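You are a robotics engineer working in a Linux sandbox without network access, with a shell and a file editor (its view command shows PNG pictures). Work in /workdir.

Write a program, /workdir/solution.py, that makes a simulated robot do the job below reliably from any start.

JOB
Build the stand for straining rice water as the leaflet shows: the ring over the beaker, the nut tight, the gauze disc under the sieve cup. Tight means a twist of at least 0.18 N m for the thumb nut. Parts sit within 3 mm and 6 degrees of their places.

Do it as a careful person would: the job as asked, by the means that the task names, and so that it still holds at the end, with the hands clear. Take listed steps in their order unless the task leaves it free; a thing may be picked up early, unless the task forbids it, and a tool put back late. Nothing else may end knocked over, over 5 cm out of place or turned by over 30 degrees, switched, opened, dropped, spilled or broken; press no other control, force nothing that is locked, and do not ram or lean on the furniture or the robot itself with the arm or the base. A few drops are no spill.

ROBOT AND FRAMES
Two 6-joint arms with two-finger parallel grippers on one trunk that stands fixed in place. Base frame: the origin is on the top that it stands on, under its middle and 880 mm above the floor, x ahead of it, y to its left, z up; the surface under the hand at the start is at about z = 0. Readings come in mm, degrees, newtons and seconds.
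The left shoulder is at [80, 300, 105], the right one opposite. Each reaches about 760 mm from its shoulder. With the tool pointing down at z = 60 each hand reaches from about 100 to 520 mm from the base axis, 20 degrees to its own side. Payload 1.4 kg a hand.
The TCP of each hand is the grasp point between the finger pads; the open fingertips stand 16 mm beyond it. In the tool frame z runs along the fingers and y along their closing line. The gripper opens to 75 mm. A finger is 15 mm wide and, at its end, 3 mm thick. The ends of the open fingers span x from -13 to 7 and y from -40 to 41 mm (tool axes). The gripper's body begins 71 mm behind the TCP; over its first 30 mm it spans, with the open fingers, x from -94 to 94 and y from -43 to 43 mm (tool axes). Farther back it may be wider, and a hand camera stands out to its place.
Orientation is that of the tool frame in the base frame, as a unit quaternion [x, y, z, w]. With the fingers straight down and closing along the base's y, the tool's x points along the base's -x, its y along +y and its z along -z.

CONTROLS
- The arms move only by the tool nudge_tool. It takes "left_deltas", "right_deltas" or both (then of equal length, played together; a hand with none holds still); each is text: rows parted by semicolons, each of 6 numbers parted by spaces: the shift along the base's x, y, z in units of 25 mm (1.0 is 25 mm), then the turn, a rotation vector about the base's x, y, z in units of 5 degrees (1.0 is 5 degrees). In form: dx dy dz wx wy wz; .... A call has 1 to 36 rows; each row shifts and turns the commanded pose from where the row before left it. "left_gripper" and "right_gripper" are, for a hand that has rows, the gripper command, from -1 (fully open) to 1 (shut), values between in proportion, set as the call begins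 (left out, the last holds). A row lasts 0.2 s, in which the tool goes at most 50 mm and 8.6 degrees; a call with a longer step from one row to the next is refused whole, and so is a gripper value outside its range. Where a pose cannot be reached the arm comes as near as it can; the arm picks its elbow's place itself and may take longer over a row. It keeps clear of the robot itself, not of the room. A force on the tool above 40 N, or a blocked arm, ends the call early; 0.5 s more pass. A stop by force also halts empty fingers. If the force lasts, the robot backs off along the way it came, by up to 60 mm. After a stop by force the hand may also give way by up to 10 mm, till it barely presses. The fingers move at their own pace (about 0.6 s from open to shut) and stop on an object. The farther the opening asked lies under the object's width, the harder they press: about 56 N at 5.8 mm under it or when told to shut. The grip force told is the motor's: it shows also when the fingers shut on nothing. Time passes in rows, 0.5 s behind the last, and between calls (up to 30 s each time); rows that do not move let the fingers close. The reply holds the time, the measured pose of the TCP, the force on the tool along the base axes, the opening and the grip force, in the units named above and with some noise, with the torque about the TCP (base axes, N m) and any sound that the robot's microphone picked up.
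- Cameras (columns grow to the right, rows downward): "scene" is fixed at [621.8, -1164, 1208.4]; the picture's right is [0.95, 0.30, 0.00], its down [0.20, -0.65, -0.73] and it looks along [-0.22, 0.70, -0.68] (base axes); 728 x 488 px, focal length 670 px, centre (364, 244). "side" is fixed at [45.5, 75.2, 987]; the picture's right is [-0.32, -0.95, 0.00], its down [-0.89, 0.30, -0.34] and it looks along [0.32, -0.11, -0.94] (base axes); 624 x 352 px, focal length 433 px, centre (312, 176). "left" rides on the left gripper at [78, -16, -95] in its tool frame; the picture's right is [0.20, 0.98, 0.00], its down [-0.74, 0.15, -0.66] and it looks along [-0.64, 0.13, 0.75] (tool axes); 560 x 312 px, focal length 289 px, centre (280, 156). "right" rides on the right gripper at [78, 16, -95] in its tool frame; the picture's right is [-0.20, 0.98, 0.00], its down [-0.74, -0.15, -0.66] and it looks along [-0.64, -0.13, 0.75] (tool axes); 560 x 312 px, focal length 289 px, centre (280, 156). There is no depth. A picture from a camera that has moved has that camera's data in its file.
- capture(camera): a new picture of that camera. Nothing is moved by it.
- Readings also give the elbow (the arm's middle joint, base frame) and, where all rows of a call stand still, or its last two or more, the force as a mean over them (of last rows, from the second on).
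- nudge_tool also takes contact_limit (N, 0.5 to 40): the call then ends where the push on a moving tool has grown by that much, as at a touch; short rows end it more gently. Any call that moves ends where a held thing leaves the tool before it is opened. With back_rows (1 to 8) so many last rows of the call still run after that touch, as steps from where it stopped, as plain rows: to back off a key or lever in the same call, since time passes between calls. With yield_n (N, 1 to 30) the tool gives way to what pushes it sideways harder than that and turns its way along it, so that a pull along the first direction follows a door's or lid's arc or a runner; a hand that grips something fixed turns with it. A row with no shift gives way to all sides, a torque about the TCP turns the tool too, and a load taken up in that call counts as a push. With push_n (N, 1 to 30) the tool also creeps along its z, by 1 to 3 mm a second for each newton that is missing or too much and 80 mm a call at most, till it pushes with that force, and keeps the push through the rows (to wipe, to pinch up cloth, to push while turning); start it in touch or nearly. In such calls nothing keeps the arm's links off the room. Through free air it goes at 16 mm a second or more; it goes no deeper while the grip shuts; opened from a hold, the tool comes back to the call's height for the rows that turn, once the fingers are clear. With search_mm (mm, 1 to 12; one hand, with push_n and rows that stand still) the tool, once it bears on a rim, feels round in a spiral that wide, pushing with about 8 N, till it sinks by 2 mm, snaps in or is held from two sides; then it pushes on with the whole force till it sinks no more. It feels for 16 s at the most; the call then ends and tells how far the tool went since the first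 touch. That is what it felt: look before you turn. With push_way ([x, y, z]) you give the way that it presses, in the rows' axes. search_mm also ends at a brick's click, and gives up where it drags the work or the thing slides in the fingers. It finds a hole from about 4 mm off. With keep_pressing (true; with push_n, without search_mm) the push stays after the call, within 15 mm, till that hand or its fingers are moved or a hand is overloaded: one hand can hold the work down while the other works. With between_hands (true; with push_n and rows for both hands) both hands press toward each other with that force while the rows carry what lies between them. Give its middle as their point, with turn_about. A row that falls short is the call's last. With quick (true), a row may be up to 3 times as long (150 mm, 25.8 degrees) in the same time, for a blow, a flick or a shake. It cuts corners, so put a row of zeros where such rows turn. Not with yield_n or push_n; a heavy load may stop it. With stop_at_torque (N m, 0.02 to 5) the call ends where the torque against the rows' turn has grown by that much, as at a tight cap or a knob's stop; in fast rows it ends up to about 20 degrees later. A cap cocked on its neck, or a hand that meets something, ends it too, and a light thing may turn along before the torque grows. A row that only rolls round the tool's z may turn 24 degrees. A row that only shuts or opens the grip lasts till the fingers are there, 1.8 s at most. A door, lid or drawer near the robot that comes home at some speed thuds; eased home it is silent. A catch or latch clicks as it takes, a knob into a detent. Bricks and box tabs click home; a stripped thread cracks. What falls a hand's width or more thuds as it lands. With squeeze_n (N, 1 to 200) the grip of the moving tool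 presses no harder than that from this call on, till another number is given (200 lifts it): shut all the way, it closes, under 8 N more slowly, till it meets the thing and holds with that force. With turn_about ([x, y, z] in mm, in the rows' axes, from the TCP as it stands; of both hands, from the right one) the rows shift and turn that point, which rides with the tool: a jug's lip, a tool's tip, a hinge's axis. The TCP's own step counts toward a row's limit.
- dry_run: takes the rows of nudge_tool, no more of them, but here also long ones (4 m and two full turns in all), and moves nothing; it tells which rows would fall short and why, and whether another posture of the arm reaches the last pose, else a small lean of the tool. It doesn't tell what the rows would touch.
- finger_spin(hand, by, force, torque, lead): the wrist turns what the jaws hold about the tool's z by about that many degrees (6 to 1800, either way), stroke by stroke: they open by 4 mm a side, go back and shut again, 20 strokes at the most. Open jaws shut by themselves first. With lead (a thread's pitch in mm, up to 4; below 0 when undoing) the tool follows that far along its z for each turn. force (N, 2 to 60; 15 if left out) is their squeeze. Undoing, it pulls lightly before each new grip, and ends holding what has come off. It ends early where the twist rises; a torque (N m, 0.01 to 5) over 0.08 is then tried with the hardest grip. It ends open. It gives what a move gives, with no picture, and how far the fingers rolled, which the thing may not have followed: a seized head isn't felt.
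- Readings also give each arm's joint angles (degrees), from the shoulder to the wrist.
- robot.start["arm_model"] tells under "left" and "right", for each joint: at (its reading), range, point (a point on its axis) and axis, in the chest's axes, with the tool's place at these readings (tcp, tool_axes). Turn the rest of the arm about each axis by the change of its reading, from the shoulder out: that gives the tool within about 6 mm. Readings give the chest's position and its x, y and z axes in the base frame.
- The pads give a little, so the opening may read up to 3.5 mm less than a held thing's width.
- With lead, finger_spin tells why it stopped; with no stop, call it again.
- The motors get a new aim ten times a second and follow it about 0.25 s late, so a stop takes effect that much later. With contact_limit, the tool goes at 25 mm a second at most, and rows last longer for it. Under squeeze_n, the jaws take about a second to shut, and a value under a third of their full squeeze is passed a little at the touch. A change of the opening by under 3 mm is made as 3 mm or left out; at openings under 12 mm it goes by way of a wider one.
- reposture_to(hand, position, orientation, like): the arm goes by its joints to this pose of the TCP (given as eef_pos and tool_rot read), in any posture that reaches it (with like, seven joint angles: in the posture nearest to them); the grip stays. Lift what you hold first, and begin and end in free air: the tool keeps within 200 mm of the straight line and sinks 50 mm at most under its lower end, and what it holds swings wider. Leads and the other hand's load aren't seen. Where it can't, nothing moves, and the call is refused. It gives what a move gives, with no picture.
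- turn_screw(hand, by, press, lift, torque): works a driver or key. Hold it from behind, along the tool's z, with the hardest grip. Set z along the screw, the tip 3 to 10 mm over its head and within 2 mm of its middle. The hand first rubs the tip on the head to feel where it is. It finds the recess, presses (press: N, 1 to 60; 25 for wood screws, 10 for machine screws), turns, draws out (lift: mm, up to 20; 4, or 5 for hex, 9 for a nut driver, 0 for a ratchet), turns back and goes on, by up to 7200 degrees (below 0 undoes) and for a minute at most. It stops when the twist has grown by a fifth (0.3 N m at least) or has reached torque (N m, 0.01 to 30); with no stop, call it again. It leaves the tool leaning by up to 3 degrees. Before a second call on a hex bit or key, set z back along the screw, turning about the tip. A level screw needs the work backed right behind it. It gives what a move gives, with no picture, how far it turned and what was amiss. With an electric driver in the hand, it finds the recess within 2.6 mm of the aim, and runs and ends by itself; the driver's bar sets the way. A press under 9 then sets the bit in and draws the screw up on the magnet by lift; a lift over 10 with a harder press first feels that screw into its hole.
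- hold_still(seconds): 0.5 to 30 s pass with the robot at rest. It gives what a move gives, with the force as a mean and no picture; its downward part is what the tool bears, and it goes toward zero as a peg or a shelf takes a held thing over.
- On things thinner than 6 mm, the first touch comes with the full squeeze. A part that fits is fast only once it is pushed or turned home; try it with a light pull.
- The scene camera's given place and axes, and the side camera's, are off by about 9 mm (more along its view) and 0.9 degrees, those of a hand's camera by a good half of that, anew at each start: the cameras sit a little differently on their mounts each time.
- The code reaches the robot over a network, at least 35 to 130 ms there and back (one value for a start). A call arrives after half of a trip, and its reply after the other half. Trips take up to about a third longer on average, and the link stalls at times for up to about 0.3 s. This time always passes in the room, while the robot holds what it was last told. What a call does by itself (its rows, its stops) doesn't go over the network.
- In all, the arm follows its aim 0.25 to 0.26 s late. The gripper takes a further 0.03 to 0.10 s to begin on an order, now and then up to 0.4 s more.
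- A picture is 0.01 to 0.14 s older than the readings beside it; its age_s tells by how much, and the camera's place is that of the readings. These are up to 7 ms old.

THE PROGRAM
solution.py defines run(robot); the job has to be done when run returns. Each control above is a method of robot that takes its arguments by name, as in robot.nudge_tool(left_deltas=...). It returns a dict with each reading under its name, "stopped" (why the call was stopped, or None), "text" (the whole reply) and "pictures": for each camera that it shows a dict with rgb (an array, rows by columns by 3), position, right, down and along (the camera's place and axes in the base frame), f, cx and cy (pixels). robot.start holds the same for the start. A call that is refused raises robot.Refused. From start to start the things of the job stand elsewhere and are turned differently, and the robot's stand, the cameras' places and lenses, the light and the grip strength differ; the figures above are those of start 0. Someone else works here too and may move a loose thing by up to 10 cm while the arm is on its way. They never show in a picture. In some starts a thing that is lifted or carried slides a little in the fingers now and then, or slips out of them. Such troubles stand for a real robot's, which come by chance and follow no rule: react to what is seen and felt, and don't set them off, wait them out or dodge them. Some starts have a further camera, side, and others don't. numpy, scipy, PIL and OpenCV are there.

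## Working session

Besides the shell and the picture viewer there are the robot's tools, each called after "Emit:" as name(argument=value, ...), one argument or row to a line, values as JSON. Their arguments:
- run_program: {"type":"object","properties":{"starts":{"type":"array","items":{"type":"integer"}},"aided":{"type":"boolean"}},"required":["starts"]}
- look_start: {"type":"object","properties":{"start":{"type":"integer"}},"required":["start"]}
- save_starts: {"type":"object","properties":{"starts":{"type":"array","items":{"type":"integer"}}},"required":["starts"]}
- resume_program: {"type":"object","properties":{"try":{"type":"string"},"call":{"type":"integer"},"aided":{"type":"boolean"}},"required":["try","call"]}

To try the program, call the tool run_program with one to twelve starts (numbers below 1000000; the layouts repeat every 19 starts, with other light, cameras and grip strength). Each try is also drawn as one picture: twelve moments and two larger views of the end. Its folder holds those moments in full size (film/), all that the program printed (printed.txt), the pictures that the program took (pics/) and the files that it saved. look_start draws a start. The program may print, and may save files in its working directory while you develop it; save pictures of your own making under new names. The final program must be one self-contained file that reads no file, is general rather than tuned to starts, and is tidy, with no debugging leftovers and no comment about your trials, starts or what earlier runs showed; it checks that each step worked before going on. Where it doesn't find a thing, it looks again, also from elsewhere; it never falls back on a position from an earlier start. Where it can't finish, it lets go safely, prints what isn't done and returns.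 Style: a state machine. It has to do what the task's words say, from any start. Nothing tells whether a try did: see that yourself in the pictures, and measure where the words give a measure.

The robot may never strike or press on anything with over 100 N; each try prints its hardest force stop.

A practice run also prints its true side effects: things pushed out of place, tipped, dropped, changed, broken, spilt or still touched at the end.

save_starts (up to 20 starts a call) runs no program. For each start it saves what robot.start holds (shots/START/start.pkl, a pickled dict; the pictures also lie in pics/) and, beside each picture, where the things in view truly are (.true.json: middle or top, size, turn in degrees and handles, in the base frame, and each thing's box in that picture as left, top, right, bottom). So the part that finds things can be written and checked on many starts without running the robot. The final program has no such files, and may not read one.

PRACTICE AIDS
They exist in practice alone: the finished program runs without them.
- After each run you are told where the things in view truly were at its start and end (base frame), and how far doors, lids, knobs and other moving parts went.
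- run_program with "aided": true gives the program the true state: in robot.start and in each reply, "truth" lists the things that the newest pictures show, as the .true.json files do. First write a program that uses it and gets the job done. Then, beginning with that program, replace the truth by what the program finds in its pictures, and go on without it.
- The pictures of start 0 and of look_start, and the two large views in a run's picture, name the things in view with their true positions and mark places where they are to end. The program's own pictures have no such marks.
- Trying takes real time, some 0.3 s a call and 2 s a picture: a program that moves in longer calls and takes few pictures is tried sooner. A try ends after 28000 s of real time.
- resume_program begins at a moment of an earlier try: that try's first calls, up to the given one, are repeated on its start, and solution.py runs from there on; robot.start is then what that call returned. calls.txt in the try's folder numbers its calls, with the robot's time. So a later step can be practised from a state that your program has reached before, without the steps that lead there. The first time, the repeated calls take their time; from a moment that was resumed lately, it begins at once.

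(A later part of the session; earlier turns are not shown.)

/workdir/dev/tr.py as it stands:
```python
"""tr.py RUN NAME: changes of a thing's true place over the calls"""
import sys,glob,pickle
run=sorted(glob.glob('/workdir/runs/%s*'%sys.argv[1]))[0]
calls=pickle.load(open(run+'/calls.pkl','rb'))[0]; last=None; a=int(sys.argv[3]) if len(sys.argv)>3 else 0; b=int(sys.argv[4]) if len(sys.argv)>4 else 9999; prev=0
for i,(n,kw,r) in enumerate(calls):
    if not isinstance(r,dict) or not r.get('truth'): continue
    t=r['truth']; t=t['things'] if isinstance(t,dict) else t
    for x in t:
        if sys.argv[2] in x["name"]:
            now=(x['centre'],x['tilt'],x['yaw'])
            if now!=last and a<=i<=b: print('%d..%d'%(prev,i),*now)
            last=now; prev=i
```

```bash
cd /workdir && cat src/70_job.py | head -290
```

```text
# --------------------------------------------------------------------------------------------------------- job

SNUG, TIGHT = .18, .42      # N m as the motors tell it, which is up to 0.15 more than the nut gets
ALLOWED = (3, 3, 6, 6)      # faults of a part on its place
LIMITS = (2.8, 2.5, 5, 4)   # faults at which it is put anew
TALLEST = 90                # how high a loose part may stand
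PATIENCE = 10               # setbacks with one part before it is given up


def within(*tolerances):
    """Weights for a miss of a pose: mm along the three axes, then degrees about them."""
    return np.diag(1 / np.array(tolerances, float))


class Job:
    """The state machine. Each state is a method that returns the next state, or None at the end."""

    def __init__(self, robot):
        self.robot = robot
        self.arms = {hand: Arm(hand, robot.start) for hand in HANDS}
        self.belief = Belief(self.arms, robot.start)
        self.eyes = Eyes(robot, self.arms, self.belief)
        self.planner = Planner(self.arms, self.belief, self.eyes)
        self.mover = Mover(robot, self.arms, self.belief, self.planner)
        self.todo, self.plan, self.cameras = list(PARTS), None, HANDS
        self.name = self.todo[0]        # the part in turn
        self.setbacks, self.failed_holds, self.eyepoints, self.nut_heights = 0, [], [], []
        self.fumbles = 0        # setbacks with the present hold
        self.free_level = 0     # the height at which the held part is clear of where it lay

    def run(self, state):
        while state:
            try:
                state = state()
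            except (Setback, self.robot.Refused) as trouble:
                print(f'{self.name}: {trouble}')
                self.setbacks += 1
                state = self.recover if self.setbacks <= PATIENCE + 2 else self.abandon

    # ------------------------------------------------------------------------------------------------ helpers

    def seat(self, name):
        """Where a part belongs, on the thing under it as that stands now."""
        part = PARTS[name]
        seat = self.belief.pose(part.base) @ pose(part.seat)
        square = part.base in FIXTURES or len(PARTS[part.base].headings) > 0
        return seat @ yawed(wrap(heading(seat), 90) * square - heading(seat))

    def ahead(self, name):
        """The places of the parts that are still to be put on before this one."""
        seats = {}
        for other in self.todo[:self.todo.index(name)]:
            with self.belief.supposing(seats):
                seats[other] = self.seat(other)
        return seats

    def shut_in(self, name):
        """Whether a part would be hard to get at once those before it are in place."""
        if name not in self.todo[1:] or name not in self.belief or PARTS[name].base in self.todo:
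            return False
        now = self.planner.taking(name)[1].min()
        with self.belief.supposing(self.ahead(name)):
            return self.planner.taking(name)[1].min() > now + 2

    def faults(self, name):
        """By how much a part is off its place: sideways and in height in mm, in lean and in turn in degrees."""
        T = inverse(self.seat(name)) @ self.belief.pose(name)
        turned = min((abs(wrap(heading(T) - way)) for way in PARTS[name].headings), default=0)
        return np.array([norm(place(T, PARTS[name].mesh.centre[2] * Z)[:2]), abs(T[2, 3]), tilt(T), turned])

    def goal(self):
        return self.seat(self.name) @ yawed(self.plan.spin) if self.plan.stop is None else self.plan.stop

    def misfit(self):
        """The step from the present part's goal to where it is."""
        return gap(self.goal(), self.belief.pose(self.name))

    def tool_for(self, T):
        return T @ inverse(self.belief.values[self.name])

    def key(self):
        """The point of the held part that meets its guide first, in the tool's frame."""
        return place(self.belief.values[self.name], PARTS[self.name].key * Z)

    def park(self, *hands):
        """Draws hands back to their sides; one that finds no way is tried again after the other."""
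        for hand in hands * 2:
            joints = self.planner.resting(hand)
            if abs(joints - self.belief.joints(hand)).max() > 5:
                self.mover.visit(hand, [joints])

    def unsettle(self, spread):
        """Allows for small shifts of what has been built so far, and for the post's play in its socket."""
        built = [name for name in PARTS if name not in self.todo]
        for name in built:
            self.belief.widen(name, spread * np.array([1, 1, .6, 1, 1, 1.5]) * (.4 if name == 'post' else 1))
        self.belief.sway([name for name in built if name != 'beaker'], place(self.seat('post'), 20 * Z), spread)

    def gripping(self):
        width = self.plan.grip.width
        return max(width - 5, .5) < self.arms[self.plan.hand].width < width + 5

    def over_place(self):
        """Whether the part in turn is on or over its place."""
        T = inverse(self.seat(self.name)) @ self.belief.pose(self.name)
        return norm(T[:2, 3]) < 12 and T[2, 3] > -6 and tilt(T) < 25

    def underside(self):
        return place(self.belief.pose(self.name), PARTS[self.name].mesh.corners)[:, 2].min()

    def watch(self):
        """Makes sure that the part is still in the hand, and finds how it lies there."""
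        self.unsettle(.15)
        if not self.gripping():
            raise Setback('no longer in the hand')
        if self.eyes.look(self.cameras, self.name) is False and self.fumbles <= 2:
            raise Setback('not seen in the hand')
        if len(PARTS[self.name].headings) == 4:     # the pads turn a square part square to themselves
            held = self.belief.values[self.name]
            self.belief.values[self.name] = held @ yawed(wrap(bearing(inverse(held)), 90))

    def missing(self):
        return [name for name in PARTS if name not in self.belief]

    def views(self, targets, count):
        """Moves the cameras to one view of the target points after another, and yields the hand for each."""
        for hand in (HANDS if targets[:, 1].mean() > 0 else HANDS[::-1]) * count:
            with self.planner.keeping_above(TALLEST if self.missing() else 0):
                self.park(OTHER[hand])
                postures = self.planner.viewpoints(hand, targets, (190, 240, 290), [self.name], tried=self.eyepoints)
                arrived = self.mover.visit(hand, postures)
            if arrived:
                self.eyepoints.append(origin(self.belief.camera(hand)[0]))
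                yield hand

    def sighted(self):
        """The cameras that see the part in turn, if need be from elsewhere."""
        name = self.name
        if self.eyes.look(self.cameras, name):
            return self.cameras
        targets = place(self.belief.pose(name), PARTS[name].mesh.samples[:24])
        return next(([hand] for hand in self.views(targets, 2) if self.eyes.look([hand], name)), [])

    def pictures(self, targets):
        """Pictures of the target points from two sides."""
        kept = []
        for hand in itertools.islice(self.views(targets, 2), 2):
            self.eyes.look([hand])
            kept.append(self.eyes.keep(hand))
        return kept

    def examine(self, kept, leaning):
        """Finds the part in turn anew, in kept pictures and from two more sides."""
        name, T = self.name, self.belief.pose(self.name)
        self.belief.forget(name)
        kept = kept + self.pictures(place(T, PARTS[name].mesh.samples[:24]))
        askew = [moved(T, np.r_[0, 0, 0, lean]) for lean in circle(18, 0, 6) if leaning]
        self.eyes.search(kept, name, origin(T), [T, *askew], leaning=leaning)

    # ------------------------------------------------------------------------------------------------- states

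    def survey(self):
        """Looks at the board from both sides, and finds it and the parts."""
        found, stations = [], ((235, 215, 36, 12), (200, 230, 40, 20), (260, 260, 55, 15), (240, 150, 25, 15))
        for attempt, (x, y, yaw, pitch) in enumerate(stations):
            lost = [hand for hand in HANDS if hand not in found]
            for hand in lost:
                self.mover.command(hand, pose((x, y * SIDE[hand], 175), aim(-yaw * SIDE[hand], pitch)))
            for hand in lost:
                self.eyes.capture(hand)
                if not attempt:
                    self.eyes.find_fingers(hand)
            for hand in lost + lost[:-1]:
                if hand not in found and self.eyes.find_board(hand, 60 if found else 192):
                    found.append(hand)
        if not found:
            print('the parts board is not found')
            return self.report
        for name in PARTS:
            self.eyes.search(found, name)
        if not self.missing() and origin(self.belief.pose('nut'))[0] > 130:     # too far off to tell how it lies
            self.name = 'nut'
            self.examine([self.eyes.keep(hand) for hand in found], False)
        return self.seek if self.missing() else self.choose

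    def choose(self):
        """Decides how the part in turn is taken and put."""
        name = self.name = 'nut' if self.shut_in('nut') else self.todo[0]
        self.setbacks += .25
        if self.setbacks > PATIENCE:
            return self.withdraw
        if name not in self.belief:
            return self.seek
        if PARTS[name].threaded and self.nut_heights and self.over_place():
            self.mover.reach(self.plan.hand, backed(self.nut_start()[0], 6))
            return self.stroke
        if self.over_place() and (self.faults(name) < LIMITS).all() and not PARTS[name].threaded:
            return self.advance
        try:
            self.plan = self.planner.plan(name, self.seat(name), None, self.failed_holds, self.ahead(name))
        except Setback:
            self.belief.forget(name)
            raise
        return self.approach

    def seek(self):
        """Looks for the missing parts at one spot after another, for a lost one first where it was last."""
        name, seat = self.name, self.seat(self.name)
        lost = name not in self.belief and name in self.belief.last_places
        spots = [(-110, 140), (40, 160), (-110, -140), (100, -100), (-220, 110), (-220, -100), (-40, 0), (110, 60)]
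        spots = [np.r_[spot, 20] for spot in spots] + [origin(seat) + PARTS[name].entry * Z]
        if lost:
            last = self.belief.last_places[name]
            spots.sort(key=lambda spot: norm(spot[:2] - last[:2]))
            spots.insert(int(norm(last[:2] - origin(seat)[:2]) < 40), np.r_[last[:2], 20])
        for spot in spots:
            kept = self.pictures(circle(60, 0, 12) + spot)
            hints = [seat, *seat @ PARTS[name].mishaps()] if norm(spot - origin(seat)) < 60 else [seat]
            for part in self.missing() if kept else ():
                if part != name or not lost:
                    self.eyes.search(kept, part)
                elif self.eyes.search(kept, name, spot, hints, leaning=True):
                    self.examine(kept, True)
            if not self.missing():
                return self.choose
        if name in self.belief:
            return self.choose
        self.setbacks += PATIENCE // 2
        raise Setback('not found')

    def approach(self):
        """Brings the open hand before the part in two steps, and makes sure at each that the part still lies there."""
        name, hand, belief, mover = self.name, self.plan.hand, self.belief, self.mover
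        self.park(OTHER[hand])
        planned = belief.pose(name)
        if norm(gap(belief.pose(hand), planned @ self.plan.hold)[:3]) > 140:
            postures, margins = self.planner.solve(hand, backed(planned @ self.plan.hold, np.c_[[120, 100, 80]]))
            if mover.visit(hand, postures[margins > 3]) and self.eyes.look([hand], name) is False:
                belief.forget(name)
        if name in belief and norm(gap(planned, belief.pose(name))[:3]) < 10:
            mover.reach(hand, backed(belief.pose(name) @ self.plan.hold, 40))
            if self.eyes.look([hand], name) is False:
                belief.forget(name)
            else:
                self.eyes.doubt([hand], name)
        if name not in belief or (norm(gap(planned, belief.pose(name)).reshape(2, 3)) > (6, 8)).any():
            return self.choose
        return self.grasp

    def grasp(self):
        name, plan, belief, mover = self.name, self.plan, self.belief, self.mover
        hand = plan.hand
        mover.jaws(hand, plan.grip.opening)
        for height, weights in ((16, within(2.5, 2.5, 4, 2.5, 2.5, 2.5)), (0, within(1.3, 1.3, 2, 2, 2, 2))):
            goal = backed(belief.pose(name) @ plan.hold, height)
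            mover.line(hand, goal)
            mover.trim(hand, goal, (0, 0, 10), weights, 6)
            if height and self.eyes.look([hand], name) is False:
                belief.forget(name)
                raise Setback('lost from sight')
        mover.jaws(hand, 0, PARTS[name].squeeze)
        belief.attach(name, hand)
        self.fumbles, self.free_level = 0, self.underside() + PARTS[name].draw
        if not self.gripping():
            raise Setback('missed')
        return self.lift

    def lift(self):
        name, hand = self.name, self.plan.hand
        offset = origin(self.belief.pose(name)) - origin(self.seat(name))
        guided = norm(offset[:2]) < 40 and offset[2] > -6
        rise = (origin(self.seat(name))[2] + PARTS[name].stages[0] if guided else self.free_level) - self.underside()
        if rise > 4:
            self.mover.line(hand, raised(self.belief.pose(hand), rise), free=False)
        self.cameras = [hand]
        self.watch()
        return self.carry

    def carry(self):
        """Brings the part over its place, and the other hand's camera to where it sees that from the side."""
        name, hand, part = self.name, self.plan.hand, PARTS[self.name]
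        held = replace(self.plan, hold=inverse(self.belief.values[name]))
        aside = self.setbacks > PATIENCE or self.fumbles > 2
        self.plan = self.planner.plan(name, self.seat(name), held, (), self.ahead(name), aside)
        self.park(OTHER[hand])
        goal = self.goal()
        if self.plan.stop is not None:
            self.mover.reach(hand, self.tool_for(raised(goal, 30)), 16)
```

```bash
cd /workdir && cat src/70_job.py | tail -n +291
```

```text
            return self.set_down
        self.mover.reach(hand, self.tool_for(raised(goal, part.stages[0])), 16)
        mouth = place(goal, (part.entry + part.key) * Z)
        targets = mouth + np.vstack([circle(min(part.mesh.radius, 30), z, 8) for z in (-12, 0, 12, 24)])
        if name == 'cup':
            targets = np.vstack([targets, place(raised(goal, part.stages[-1]), CUP_HANDLE[1])])
        sight = mouth - origin(self.belief.camera(hand)[0])
        pressing = self.planner.solve(hand, self.tool_for(raised(goal, -12)))[0]
        postures = self.planner.viewpoints(OTHER[hand], targets, (190, 230, 280, 340), (name, part.base), sight,
                                           self.eyepoints, [pressing])
        if self.mover.visit(OTHER[hand], postures):
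            self.cameras = [OTHER[hand], hand]
            self.eyepoints.append(origin(self.belief.camera(OTHER[hand])[0]))
        return self.align

    def set_down(self):
        """Stands the part on the board, to take it again in a better way."""
        hand, mover = self.plan.hand, self.mover
        self.watch()
        goal = self.tool_for(raised(self.goal(), 8))
        mover.line(hand, goal, 4)
        mover.trim(hand, goal, self.key(), within(6, 6, 4, 1.5, 1.5, 4))
        mover.dip(hand, self.key(), self.misfit()[2] + 3, 1)
        return self.release

    def align(self):
        """Lowers the part stage by stage, and lines it up so that a dip takes it into its guide."""
        hand, part, mover = self.plan.hand, PARTS[self.name], self.mover
        stages = list(part.stages[1:])
        for _ in range(10):
            self.watch()
            if (norm(gap(self.plan.hold, inverse(self.belief.values[self.name])).reshape(2, 3)) > 7).any():
                raise Setback('slid in the fingers')
            key, arc = self.key(), mover.arc(hand, self.key())
            goal = self.tool_for(raised(self.goal(), stages[0]))
            goal = pose((arc + Z) * (part.entry - part.stages[-1])) @ goal
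            weights = within(part.slack, part.slack, 3, 2, 2, 2.5)
            weights[:2, 2] = arc[:2] / part.slack
            miss = mover.miss(hand, goal, key)
            if len(stages) == 1 and abs(weights @ miss).max() < 1:
                break
            if abs(miss[2]) > 8:
                mover.line(hand, raised(goal, 2), 4)
            if len(stages) > 1:
                stages.pop(0)
                mover.trim(hand, goal, key, within(2, 2, 4, 3, 3, 3), 3)
            else:
                mover.trim(hand, goal, key, np.diag([1.8, 1.8, 1.15, 1.4, 1.4, 1.3]) @ weights)
        return self.insert

    def insert(self):
        """Lowers the part into its guide and presses it home."""
        hand, part, mover = self.plan.hand, PARTS[self.name], self.mover
        key, goal = self.key(), self.tool_for(self.goal())

        def height():
            return -mover.miss(hand, goal, key)[2]
        mover.dip(hand, key, height() - part.entry + 4, part.push)
        if part.threaded:
            self.watch()
            if self.misfit()[2] > part.entry - 3.5:
                mover.feel_in(hand, 4)
                self.unsettle(.5)
                self.watch()
            if norm(self.misfit()[:2]) > 2.5 or self.misfit()[2] > part.entry - 3.5:
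                raise Setback('not on the stud')
            return self.screw
        if height() > part.entry - 2:
            mover.press(hand, key, part.push, 2)
        while 2.5 < height() < part.entry - 1:
            before = height()
            mover.line(hand, raised(goal, max(before - 14, -1)), 3, free=False)
            if before - height() < 2:
                break
        mover.press(hand, key, part.push)
        self.unsettle(.5)
        self.watch()
        before = np.inf
        for wiggle in (.3, .5, .5, .5, .5):
            if not 2 < self.misfit()[2] < before - .7:
                break
            before = self.misfit()[2] if wiggle > .3 else np.inf
            mover.press(hand, self.key(), part.push * 1.5, part.push * wiggle)
            self.watch()
        if self.misfit()[2] > part.entry / 2:
            raise Setback('does not go in')
        return self.release if part.base in ('foot', 'post') else self.centre

    def centre(self):
        """Uses the play of a part in its guide to bring it over the beaker, as the stand leans a little."""
        hand = self.plan.hand
        way = (origin(self.seat('beaker')) - origin(self.goal())) * [1, 1, 0]
        shift = unit(way) * min(norm(way) + .5, 1.8) - self.misfit()[:3] * [1, 1, 0] + Z / 2
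        self.mover.trim(hand, pose(shift) @ self.belief.pose(hand), self.key(), within(.6, .6, 1, 1.5, 1.5, 1.5), 2)
        return self.release

    def screw(self):
        """Starts the nut on its thread with the grip that carried it."""
        name, hand, belief = self.name, self.plan.hand, self.belief
        self.park(OTHER[hand])
        self.cameras, self.nut_heights = [hand], [self.misfit()[2]]
        belief.detach(name)
        turns = self.planner.sweep(name, hand, self.plan.grip, pose(-origin(belief.pose(name))) @ belief.pose(hand))
        self.spin(min(turns, default=-15), 2)
        return self.stroke

    def spin(self, angle, force):
        """Turns the gripped nut briskly; tells whether it went freely."""
        hand, centre = self.plan.hand, origin(self.belief.pose(self.name))
        try:
            self.mover.swing(hand, centre, angle, free=False, force=force, stop_at_torque=.15)
        except Resistance:
            return False
        return self.arms[hand].wrench[5] < SNUG

    def nut_start(self):
        """The tool pose from which the hand can turn the nut farthest, and the bearing at which that turn ends."""
        hold = self.plan.grip.hold(0, 45)
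        turns = self.planner.sweep(self.name, self.plan.hand, self.plan.grip, hold)
        if len(turns) < 5:
            raise Setback('no room to turn it')
        return yawed(turns[-1], origin(self.belief.pose(self.name))) @ hold, turns[0]

    def regrip(self, squeeze):
        """Lets go of the nut and takes it again as far back as the hand can; gives the turn that it has before it."""
        name, hand, belief, mover = self.name, self.plan.hand, self.belief, self.mover
        (start, end), centre = self.nut_start(), origin(belief.pose(name))
        mover.jaws(hand, self.plan.grip.opening)
        mover.swing(hand, centre, bearing(start) - bearing(belief.pose(hand)), raised(start, 2), 12)
        belief.reset(name, raised(self.seat(name), self.misfit()[2]), [.4, .4, .7, 1, 1, 0])
        if not self.eyes.look([hand], name) or norm(self.misfit()[:2]) > 4:
            belief.forget(name)
            raise Setback('not seen on the stud')
        self.nut_heights.append(self.misfit()[2])
        if len(self.nut_heights) > 10 and self.nut_heights[-11] - self.nut_heights[-1] < 1:
            raise Setback('does not run down the thread')
        start = pose(origin(belief.pose(name)) - centre) @ start
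        mover.trim(hand, start, (0, 0, 10), within(1.3, 1.3, 1.7, 3, 3, 4), 6)
        mover.jaws(hand, 0, squeeze)
        if not self.gripping():
            raise Setback('missed on the stud')
        return end - bearing(belief.pose(hand))

    def stroke(self):
        """Runs the nut down by one sweep of the hand."""
        return self.stroke if self.spin(self.regrip(PARTS[self.name].squeeze), 1) else self.tighten

    def tighten(self):
        """Turns the nut on in short steps with a hard grip, till the twist shows that it is tight."""
        hand, arm = self.plan.hand, self.arms[self.plan.hand]
        for _ in range(int(-self.regrip(56) / 7)):
            self.mover.swing(hand, origin(self.belief.pose(self.name)), -7, pace=3, free=False)
            if arm.wrench[5] > TIGHT:
                return self.release
        return self.tighten if arm.wrench[5] > SNUG else self.stroke

    def let_go(self):
        """Opens the fingers and draws the hand back."""
        hand, mover = self.plan.hand, self.mover
        if self.name in self.belief.holders:
            self.belief.detach(self.name)
        mover.jaws(hand, self.plan.grip.opening)
        mover.line(hand, backed(self.belief.pose(hand), 35), free=False)
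        mover.jaws(hand, WIDEST)

    def release(self):
        self.let_go()
        return self.check if self.setbacks <= PATIENCE else self.withdraw

    def check(self):
        """Sees whether the part has stayed where it was put."""
        name = self.name
        self.unsettle(.5)
        cameras = self.sighted()
        if not cameras:
            self.belief.forget(name)
            raise Setback('not seen where it was put')
        if self.misfit()[2] > 2:
            self.eyes.adopt(cameras, name, [(T, [1, 1, 1, 2, 2, 3], 1) for T in (self.belief.pose(name), self.goal())])
        if self.plan.stop is not None:
            return self.choose
        if name == 'cup' and self.eyes.handle_areas(cameras, [0]) < 250:
            for hand in self.views(place(self.belief.pose(name), CUP_HANDLE[1]), 1):
                self.eyes.look([hand], name)
        if (self.faults(name) > LIMITS).any():
            raise Setback('does not sit right')
        return self.advance

    def advance(self):
        """Goes on to the next part."""
        self.eyes.loose.discard(self.name)
        self.todo.remove(self.name)
        self.setbacks, self.failed_holds, self.eyepoints, self.plan = 0, [], [], None
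        self.park(*HANDS)
        return self.choose if self.todo else self.review

    def recover(self):
        """After a setback, goes on with the part if it is still held, and else frees the hand and looks for it anew."""
        name = self.name
        if name in self.belief.holders:
            if self.gripping():
                self.fumbles += 1
                return self.lift
            self.belief.forget(name)
        if self.plan:
            self.failed_holds.append(self.plan.hold)
            if self.arms[self.plan.hand].width < WIDEST - 5:
                self.let_go()
        if name not in self.todo or self.setbacks > PATIENCE:
            return self.withdraw
        return self.choose if name in self.belief else self.seek

    def review(self):
        """Looks the finished stand over with the hands off it; what has shifted counts as not done."""
        self.unsettle(.7)
        for hand in self.views(place(self.belief.pose('post'), grid((-40, 40), (-140, 20), (0, 100, 200))), 1):
            self.eyes.look([hand])
        self.todo = [name for name in PARTS if (self.faults(name) > ALLOWED).any()]
        return self.withdraw

    def withdraw(self):
        self.park(*HANDS)
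        return self.report

    def abandon(self):
        """The last resort: lowers a hand that holds something till it touches, lets go and lifts the hands."""
        for hand in HANDS:
            deltas, gripper = hand + '_deltas', hand + '_gripper'
            if hand in self.belief.holders.values():
                self.robot.nudge_tool(**{deltas: '; '.join(['0 0 -.3 0 0 0'] * 36)}, contact_limit=8)
            self.robot.nudge_tool(**{deltas: '0 0 0 0 0 0', gripper: -1})
            self.robot.nudge_tool(**{deltas: '; '.join(['0 0 .5 0 0 0'] * 6)})
        return self.report

    def report(self):
        print('Not done: ' + ', '.join(self.todo) if self.todo else 'The stand is built.')


def run(robot):
    job = Job(robot)
    job.run(job.survey)
```

```bash
cd /workdir && cat src/50_plan.py
```

```text
# ---------------------------------------------------------------------------------------------------- planning

@dataclass
class Plan:
    hand: str
    grip: Grip
    hold: object        # the tool in the part's frame
    spin: float = 0     # the part's turn on its place
    stop: object = None     # where it is set down for a new grasp, if it can't go to its place at once


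LIMB_BALLS = 10     # so many of an arm's spheres lie on its upper arm and forearm


def backed(tools, distance):
    """Tool poses drawn back from a grasp, half along the fingers and half upward."""
    return pose(origin(tools) + distance * unit(Z - tools[..., :3, 2]), axes(tools))


@functools.lru_cache(None)
def holds(name):
    """All the grips and tool poses, in the part's frame, at which the open gripper keeps clear of the part."""
    found = []
    for grip in PARTS[name].grips:
        tools = grip.hold(*grid(grip.bearings, grip.pitches).T)
        balls = np.vstack([PALM_BALLS, np.pad(finger_points(grip.opening), ((0, 0), (0, 1)), constant_values=1)])
        room = np.min([solid.distance(place(tools, balls[:, :3])) - balls[:, 3] for solid in PARTS[name].bulk], (0, 2))
        found += [(grip, tool) for tool in tools[room > 0]]
    return found


class Planner:
    """Chooses grasps, viewpoints and ways that the arms can reach and that touch nothing."""

    def __init__(self, arms, belief, eyes):
        self.arms, self.belief, self.eyes = arms, belief, eyes
        self.random = np.random.default_rng(0)
        self.unknown = 0        # height up to which a part that isn't found yet may stand anywhere

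    @contextlib.contextmanager
    def keeping_above(self, height):
        self.unknown = height
        try:
            yield
        finally:
            self.unknown = 0

    def solve(self, hand, goals, *options):
        return self.arms[hand].chain.solve(inverse(self.belief.values['base']) @ goals, *options)

    def tools(self, hand, joints):
        return self.belief.values['base'] @ self.arms[hand].chain.tool(joints)

    def balls(self, hand, joints, openings, load=True):
        """Centres and radii of spheres that cover an arm, its fingers and what it holds."""
        chain = self.arms[hand].chain
        links = self.belief.values['base'] @ chain.links(joints)
        shoulder, elbow, wrist, side = chain.points[1:5]
        limbs = [(1, np.linspace(shoulder, elbow, 5)[1:], 48), (2, np.linspace(elbow, wrist, 7)[1:], 52),
                 (3, side[None], 44)]
        points = [finger_points(*openings)]
        for name, holder in self.belief.holders.items():
            if load and holder == hand:
                points.append(place(self.belief.values[name], PARTS[name].mesh.samples))
        points = np.vstack(points)
        centres = [place(links[..., i, :, :], middles) for i, middles, _ in limbs]
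        centres.append(place(links[..., 5, :, :] @ chain.end, np.vstack([PALM_BALLS[:, :3], points])))
        radii = [np.full(len(middles), radius) for _, middles, radius in limbs] + [PALM_BALLS[:, 3], 0 * points[:, 0]]
        return np.concatenate(centres, -2), np.concatenate(radii)

    def from_own_arm(self, hand, joints, points):
        """How far points keep from the upper arm and the shoulder's stand."""
        chain, base = self.arms[hand].chain, self.belief.values['base']
        shoulder, elbow = np.moveaxis(place(base @ chain.links(joints)[..., 1, :, :], chain.points[1:3]), -2, 0)
        offsets, bone = points - shoulder[..., None, :], (elbow - shoulder)[..., None, :]
        shares = np.clip((offsets * bone).sum(-1) / (bone ** 2).sum(-1), 0, 1)
        stand = rod(68, 0, 130, place(base, chain.points[0])[:2])
        return np.minimum(norm(offsets - shares[..., None] * bone) - 44, stand.distance(points))

    def obstacles(self, skip=()):
        *solids, (leaflet, T) = [([solid], T) for solid, T in SURROUNDINGS]
        depths = [place(inverse(T) @ self.belief.pose(name), part.mesh.corners)[:, 0].max()
                  for name, part in PARTS.items() if name in self.belief]      # it stands behind all the parts
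        solids += [(leaflet, T @ pose(min(max([0, *depths]), 22) * X)), ([rod(45, 0, 900)], self.belief.values['base'])]
        if 'top' not in skip:
            solids.append(([Block((-999, -999, -99), (999, 999, 0))], pose()))
        solids += [(thing.bulk, self.belief.pose(name)) for name, thing in THINGS.items()
                   if name in self.belief and name not in self.belief.holders and name not in skip]
        return [(bulk, inverse(T)) for bulk, T in solids]

    def clearance(self, hand, openings=(), load=True, skip=(), beside=None, coarse=False):
        """Gives a function that tells how far postures of an arm keep from each of the other things.

        Beside lists the postures of the other arm, if not its present one; coarse heeds only the arms' thick parts.
        """
        obstacles, other = self.obstacles(skip), OTHER[hand]
        beside = np.reshape([self.belief.joints(other)] if beside is None else beside, (-1, 6))
        others, sizes = self.balls(other, beside, [self.arms[other].width])
        chosen = (sizes > 15) | (np.arange(len(sizes)) % 4 == 0) & (not coarse)
        others, sizes = others[:, chosen].reshape(-1, 3), np.tile(np.maximum(sizes[chosen], 6), len(others))

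        def distances(joints, scale=1):
            centres, radii = self.balls(hand, joints, openings or [self.arms[hand].width], load)
            limbs = np.where(np.arange(len(radii)) < LIMB_BALLS, 999, 0)
            gaps = [self.from_own_arm(hand, joints, centres) + limbs, centres[..., 2] - self.unknown + limbs]
            for bulk, T in obstacles:
                local = centres @ axes(T).T + origin(T)
                gaps += [solid.distance(local) for solid in bulk]
            gaps = [(each - np.multiply.outer(scale, radii)).min(-1) for each in gaps]
            if coarse:
                centres, radii = centres[..., radii > 15, :], radii[radii > 15]
            squares = (centres ** 2).sum(-1)[..., None] - 2 * centres @ others.T + (others ** 2).sum(-1)
            apart = (np.sqrt(np.maximum(squares, 0)) - sizes - radii[:, None]).min((-1, -2), initial=999)
            return np.stack(np.broadcast_arrays(*gaps, apart - (45 if coarse else 25)), -1)
        return distances

    def resting(self, hand):
        """The posture in which an arm is folded and swung as far out of the way as its surroundings allow."""
        postures = grid(range(-30, 16, 5), [-32], [110], [78], [90], [0])
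        room = self.clearance(hand, [WIDEST], False, PARTS, beside=[])(postures).min(-1)
        return postures[np.argmax(np.minimum(room, 14))]

    def route(self, hand, goal):
        """Postures from the present one to the goal, between which the joints can move evenly."""
        chain, start, distance = self.arms[hand].chain, self.belief.joints(hand), self.clearance(hand)
        ends = np.array([start, goal])
        tips, room = origin(chain.tool(ends)), distance(ends)
        lever = np.array([7, 7, 6, 4, 3.5, 2])

        def length(corners):
            return norm(np.diff(corners, axis=0) * lever).sum()

        def clear(postures, wanted):
            needed = (room - 1 + .2 * norm(origin(chain.tool(postures))[:, None] - tips)[..., None]).min(1)
            return (distance(postures) >= np.minimum(needed, wanted)).all()

        def free(corners, wanted):
            return clear(np.vstack([np.linspace(a, b, int(norm((b - a) * lever) / 14) + 2)
                                    for a, b in zip(corners, corners[1:])]), wanted)

        def shortened(corners, wanted):
            for _ in range(60 * (len(corners) > 2)):
                marks = np.sort(self.random.uniform(-.2, len(corners) - .8, 2)).clip(0, len(corners) - 1)
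                cut = [np.array([np.interp(mark, range(len(corners)), column) for column in corners.T]) for mark in marks]
                shorter = np.array([*corners[:int(np.ceil(marks[0]))], *cut, *corners[int(marks[1]) + 1:]])
                if length(shorter) < length(corners) - 8 and free(cut, wanted):
                    corners = shorter
            return corners

        def detour(near, least=.15):
            size = self.random.uniform(least ** .5, 1) ** 2
            joints = near + size * (self.random.normal(size=6) * [14, 14, 18, 20, 12, 12] + [0, -18, 5, -5, 0, 0])
            return np.clip(joints, chain.low + 6, chain.high - 6)

        ups, downs = (chain.solve(raised(chain.tool(end), np.c_[[35, 70, 110, 160, 220]]), end, 0)[0] for end in ends)
        ways = [[detour(start + self.random.uniform(.1, .9) * (goal - start))] for _ in range(150)]
        ways += [[detour(start), detour(goal)] for _ in range(200)]
        for up, down in itertools.product(ups, downs):
            ways += [[up, down]] + [[up, detour((up + down) / 2), down] for _ in range(6)]
        ways = [ends] + sorted((np.array([start, *way, goal]) for way in ways), key=length)
        for wanted in (25, 12):
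            for corners in ways:
                if clear(corners, wanted) and free(corners, wanted):
                    return shortened(corners, wanted + 5)
        trees = [[start]], [[goal]]     # ever more free ways that lead away from either end
        for i in range(1200):
            own, other = trees[i % 2], trees[1 - i % 2]
            way = own[self.random.integers(len(own))]
            way = way + [detour(way[-1], .04)]
            if free(way[-2:], 10):
                own.append(way)
                back = min(other, key=lambda back: norm((back[-1] - way[-1]) * lever))
                if free([way[-1], back[-1]], 10):
                    return shortened(np.array(way + back[::-1])[::1 - i % 2 * 2], 15)
        raise NoWay(f'no free way for the {hand} arm')

    def strain(self, name, hand, grip, tools, rise, back=35):
        """Cost of gripping a part at each tool pose, and of coming from above or behind; infinite if it can't be."""
        marks = np.round(tools[..., :3, :] * [50, 50, 50, 1] + .123).reshape(-1, 12)
        _, first, copies = np.unique(marks, axis=0, return_index=True, return_inverse=True)
        distinct = tools.reshape(-1, 4, 4)[first]
        cost = np.full(len(distinct), np.inf)
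        fit = np.flatnonzero(distinct[:, 2, 2] < -.25)
        if len(fit):
            stations = np.array([distinct, backed(distinct, back), raised(distinct, rise)])
            joints, margins = self.solve(hand, stations[:, fit])
            margin = margins.min(0)
            fit, joints, margin = fit[margin > 3], joints[:, margin > 3], margin[margin > 3]
        if len(fit):
            openings = np.linspace(grip.width, grip.opening, 3).tolist()
            room = self.clearance(hand, openings, False, [name], [self.resting(OTHER[hand])], True)
            room, bare = room(joints, np.array([1, 1 - SPARE])[:, None, None]).min((1, 3))
            cost[fit] = np.where(bare > 0, np.maximum(1 - room / 6, 0) ** 2 + .3 * ramp(room, 22, 6), np.inf)
            cost[fit] += ramp(margin, 13, 3) ** 2
            cost[fit] += (abs(joints[0, :, 5]) / 120) ** 2 / 2 + (abs(joints[0, :, 4] - 90) / 60) ** 2 / 2
        return cost[copies.ravel()].reshape(tools.shape[:-2])

    def costs(self, name, plans, poses, rise):
        """Strain for each of the part's poses (rows) and each plan's hold (columns)."""
        costs = []
        for (hand, grip), group in itertools.groupby(plans, lambda plan: (plan.hand, plan.grip)):
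            costs.append(self.strain(name, hand, grip, poses[:, None] @ np.array([plan.hold for plan in group]), rise))
        return np.hstack(costs)

    def stops(self, name):
        """Poses in which a part can lie free on the board, and a part that lies on its side also in front of it."""
        part, obstacles = PARTS[name], self.obstacles([name, 'board', 'top'])

        def room(points):
            return np.min([solid.distance(place(T, points.reshape(-1, 3))).reshape(points.shape[:-1])
                           for bulk, T in obstacles for solid in bulk], 0)
        lean = tilt(self.belief.pose(name))
        lies = np.concatenate([part.lies(rest) for rest in part.rests + part.tippings * int(lean > 120)])
        spots = grid(range(-100, 101, 10), range(-160, 161, 10), [BOARD_TOP])
        free, poses = np.minimum(room(spots + 5 * Z), 75) - norm(spots) / 50, []
        for _ in range(3):
            spot = spots[np.argmax(free)]
            free[norm(spots - spot) < 70] = -99
            poses.append(pose(spot) @ lies)
        if lean > 30:
            poses += [pose((-200, y, 0)) @ lies for y in (-70, 70)]
        poses = np.concatenate(poses)
        points = place(poses, part.mesh.samples)
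        beside = (points[..., 2].min(1) > BOARD_TOP / 2) | ~over_board(points, 10).any(1)
        return poses[(room(points).min(1) > 8) & beside]

    def taking(self, name, shun=()):
        """A plan for each hold, and the cost of taking the part so from where it lies."""
        plans = [Plan(hand, grip, hold) for hand in HANDS for grip, hold in holds(name)]
        extras = [plan.grip.cost + plan.hold[2, 2] / 2 + .5 + sum(norm(gap(plan.hold, T)[3:]) < 25 for T in shun)
                  for plan in plans]
        return plans, self.costs(name, plans, self.belief.pose(name)[None], PARTS[name].draw)[0] + extras

    def plan(self, name, seat, held=None, shun=(), ahead=(), aside=False):
        """The best way to bring a part to its seat, or to a stop on the way or aside.

        Held is the plan of a part that is in hand, and shun lists holds that have failed. Ahead tells where other
        parts will stand when it is this one's turn.
        """
        part, now = PARTS[name], self.belief.pose(name)
        plans, taking = self.taking(name, shun)
        if held:
            plans, taking = plans + [held], np.r_[taking + np.inf, 0]
        spins = np.array(part.headings if len(part.headings) else BEARINGS)
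        with self.belief.supposing(ahead):
            putting = self.costs(name, plans, seat @ yawed(spins), part.stages[0])
        putting += abs(wrap(spins + heading(seat) - heading(now)))[:, None] / 400
        spins, putting = spins[np.argmin(putting, 0)], putting.min(0)
        totals = taking + putting + (np.inf if aside or ahead else 0)
        best = np.argmin(totals)
        cost, choice = totals[best], replace(plans[best], spin=spins[best], stop=None)
        stops, firsts = self.stops(name), np.argsort(taking)[:np.isfinite(taking).sum()]
        firsts = np.r_[firsts[:40], self.random.permutation(firsts[40:])[:20 if tilt(now) < 30 else 120]]
        if cost > 2.5 and len(stops) and len(firsts):
            firsts, seconds = np.sort(firsts), np.flatnonzero(np.isfinite(putting))
            there = taking[firsts] + self.costs(name, [plans[i] for i in firsts], stops, 30)
            onward = self.random.uniform(12, 15, len(stops))        # where no stop leads on, chance decides
            useful = np.flatnonzero(np.isfinite(there.min(1)))
            if len(useful) and len(seconds) and not aside:
                with self.belief.supposing(ahead):
                    again = self.costs(name, [plans[i] for i in seconds], part.settled(stops[useful]), part.draw)
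                onward[useful] = np.minimum(onward[useful], (again + putting[seconds]).min(1))
            totals = there + (onward + tilt(stops) / 90)[:, None] + 1
            stop, first = np.unravel_index(np.argmin(totals), totals.shape)
            if totals[stop, first] < cost:
                cost, choice = totals[stop, first], replace(plans[firsts[first]], stop=stops[stop])
        if not np.isfinite(cost):
            raise Setback('no way to grip and place it')
        return choice

    def sweep(self, name, hand, grip, hold):
        """The longest run of turns about the upright through which a hand can follow a round part that it holds so."""
        turns = np.arange(-150, 151, 5) - bearing(hold)
        fits = np.isfinite(self.strain(name, hand, grip, yawed(turns, origin(self.belief.pose(name))) @ hold, 6, 6))
        runs = np.split(turns, np.flatnonzero(np.diff(fits)) + 1)[int(not fits[0])::2]
        return max(runs, key=len, default=[])

    def viewpoints(self, hand, targets, distances, hidden=(), across=None, tried=(), later=()):
        """The best postures whose camera sees the target points, if possible at right angles to the way across."""
        belief, view = self.belief, copy.copy(self.eyes.views[hand])
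        yaw, pitch, reach = grid(range(-135, 136, 15), range(-25, 56, 10), distances).T
        cameras = pose(R=aim(yaw, pitch)) @ belief.values[hand, 'mount']
        sights = axes(cameras) @ unit(np.array([0, -.15, 1]))
        cameras = pose(targets.mean(0) - reach[:, None] * sights, axes(cameras))
        tools = cameras @ inverse(belief.values[hand, 'mount'])
        joints, margin = self.solve(hand, tools)
        fit = np.flatnonzero((margin > 5) & (origin(tools)[:, 2] > 85) & (sights[:, 2] < -.25))
        room = self.clearance(hand, [WIDEST], beside=[belief.joints(OTHER[hand]), *later])(joints[fit]).min(-1)
        fit, room = fit[room > 22], room[room > 22]
        scores = -reach[fit] / 500 - ramp(room, 45, 22) * .2 - abs(sights[fit, 2] + .5) * .4
        if across is not None:
            scores -= (unit(sights[fit, :2]) @ unit(across[:2])) ** 2 * .6
        for eye in tried:
            scores -= ramp(norm(origin(cameras[fit]) - eye), 120, 0)
        bodies, ranked = self.eyes.bodies(hand, *hidden), []
        for k in np.argsort(-scores)[:40]:
            view.pose = cameras[fit[k]]
            pixels = view.pixels(targets)
            depths = view.depths(bodies + [(finger_mesh(WIDEST), tools[fit[k]])], pixels)
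            seen = view.holds(pixels, 15) & (depths > view.local(targets)[:, 2])
            landmarks = view.holds(view.pixels(place(FIXTURES['foot'].home, FIXTURES['foot'].mesh.samples)))
            ranked.append((scores[k] + 1.5 * seen.mean() + .4 * landmarks.mean(), fit[k]))
        return [joints[k] for _, k in sorted(ranked, reverse=True)[:4]]
```

```bash
cd /workdir && ./L 031_start55 108 270 150 | cut -c1-150 | awk 'NR<40 || /==/' | head -90; python3 dev/tr.py 031_start55 'thumb nut' | tail -8
```

```text
108 look lr beaker True at [19.4 -28.9 26.4 0 -0.2 0.3] TRUE [19 -29 69] t0 y-88.0 err [0.2 0.1 -0.1] t0 | fix=0.53 fix=0.44 beak=0.36(1.5) cup=0.59 c
108 DONE beaker [1.2 0.4 0.2 0] TRUE [19 -29 69] t0 y-88.0 err [0.2 0.1 -0.1] t0
108 == advance ['beaker'] t=209.9
108 route l 2 to [-171 310 200] [0 -32 110 78 90 0]
110 route r 4 to [-174 -373 200] [-30 -32 110 78 90 0]
112 == choose ['beaker'] t=223.5
112 plan left pitch 35 bearing 0 > 0 
112 == approach ['ring'] t=223.5
112 route l 2 to [-144 50 161] [64 -1 99 64 120 57]
115 look l ring None at [-100.1 49.9 19.9 0 -0.1 -0.2] TRUE [-100 0 30] t0 y-90.0 err [-0.2 0.4 -0.1] t0 | fix=0.49
115 route l 2 to [-119 50 85] [60 2 114 44 119 53]
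118 look l ring True at [-100.4 49.9 19.9 0 -0.1 -0.1] TRUE [-100 0 30] t0 y-90.0 err [-0.5 0.5 -0.1] t0 | fix=0.55 ring=0.65(2.2)
118 search ring True [-100.5 49.9 20 0 -0.1 0] TRUE [-100 0 30] t0 y-90.0 err [-0.6 0.5 0] t0 | ring=0.64(2.1) ring=0.21(0.7) ring=0.33(1.1) ring=0.11
118 == grasp ['ring'] t=235.0
120 jaws l (48,) 48.0
121 line l off [0.1 -0.3 -0.8 0 -0.1 0] F [-0.7 -0.7 1] w 48.0
121 trim True 0 [0.1 -0.3 -0.8 0 -0.1 0]
122 look l ring True at [-100.6 49.9 20 0 -0.1 0] TRUE [-100 0 30] t0 y-90.0 err [-0.6 0.4 0] t0 | fix=0.50 ring=0.62(2.1)
124 line l off [1.1 0.1 -0.1 -0.2 -0.1 0.1] F [-1.4 0 1.1] w 48.0
124 trim True 0 [1.1 0.1 -0.1 -0.2 -0.1 0.1]
125 jaws l (0, 50) 27.0
125 == lift ['ring'] t=244.8
126 line l off [-0.4 3.1 -5.3 0.9 0.7 0.1] F [-0.6 -0.5 -2.5] w 27.0
127 look l ring True misfit [-121.8 6.7 -108.1 1.1 0.7 -0.6] slip [0.8 0.2 -1.6 -0.1 0.1 0.2] TRUE [-102 3 54] t1 y-90.0 err [0.1 0 0] t1 | fix=0.46 r
127 == carry ['ring'] t=247.1
127 plan left pitch 35 bearing 0 > 1 
127 route l 3 to [14 46 229] [43 24 53 75 113 37]
129 route r 2 to [-94 -102 279] [34 -7 78 77 76 -20]
131 == align ['ring'] t=261.5
133 look rl ring True misfit [0.2 0.3 47.8 0.4 0.3 -0.2] slip [-0.1 0 0.1 0 0 0.1] TRUE [20 -4 211] t1 y-90.0 err [0.9 1 -0.3] t0 | fix=0.48 fix=0.45 
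135 line l off [-0.9 1.6 -8 1 1.1 0.1] F [2.8 -3.3 1] w 27.0
136 trim True 1 [-0.9 0.7 2.2 -0.2 -0.1 0]
138 look rl ring True misfit [-2 1.3 40.2 -0.3 0 0] slip [-0.1 0 0.1 0 0.1 0.1] TRUE [18 -3 204] t0 y-89.0 err [0.8 1 -0.4] t0 | fix=0.48 fix=0.52 rin
139 line l off [-0.6 1.9 2.2 0 0 0.2] F [1.5 -1.1 1.9] w 27.0
149 trim False 10 [0.3 0.3 -1 -0.4 0.4 2]
151 look rl ring True misfit [-0.6 1.2 23.2 -0.4 0.4 2] slip [0 0 0.1 0 0.1 0.1] TRUE [21 -3 187] t1 y-87.0 err [1 0.9 -0.3] t1 | fix=0.49 fix=0.60 ri
161 trim False 10 [0.1 0 -1.3 -1.1 0.5 3.1]
163 look rl ring True misfit [-0.5 0.6 22.7 -1 0.5 3] slip [0 0 0 0 0.1 0.1] TRUE [22 -3 187] t1 y-86.0 err [1 0.6 -0.2] t1 | fix=0.49 fix=0.58 ring=0
173 trim False 10 [0.2 0 -1.2 -1.5 0.6 3.8]
235 == insert ['ring'] t=362.4
243 == release ['ring'] t=370.3
246 == check ['ring'] t=375.1
248 == advance ['ring'] t=375.1
252 == choose ['ring'] t=388.0
252 == approach ['nut'] t=388.0
255 == choose ['nut'] t=407.4
255 == recover ['nut'] t=407.4
255 == seek ['nut'] t=407.4
270 == choose ['nut'] t=456.1
270 == recover ['nut'] t=456.1
270 == seek ['nut'] t=456.1
0..0 [519.0, -86.0, 20.0] 0 48.0
253..254 [476.0, -59.0, 20.0] 0 50.0
```

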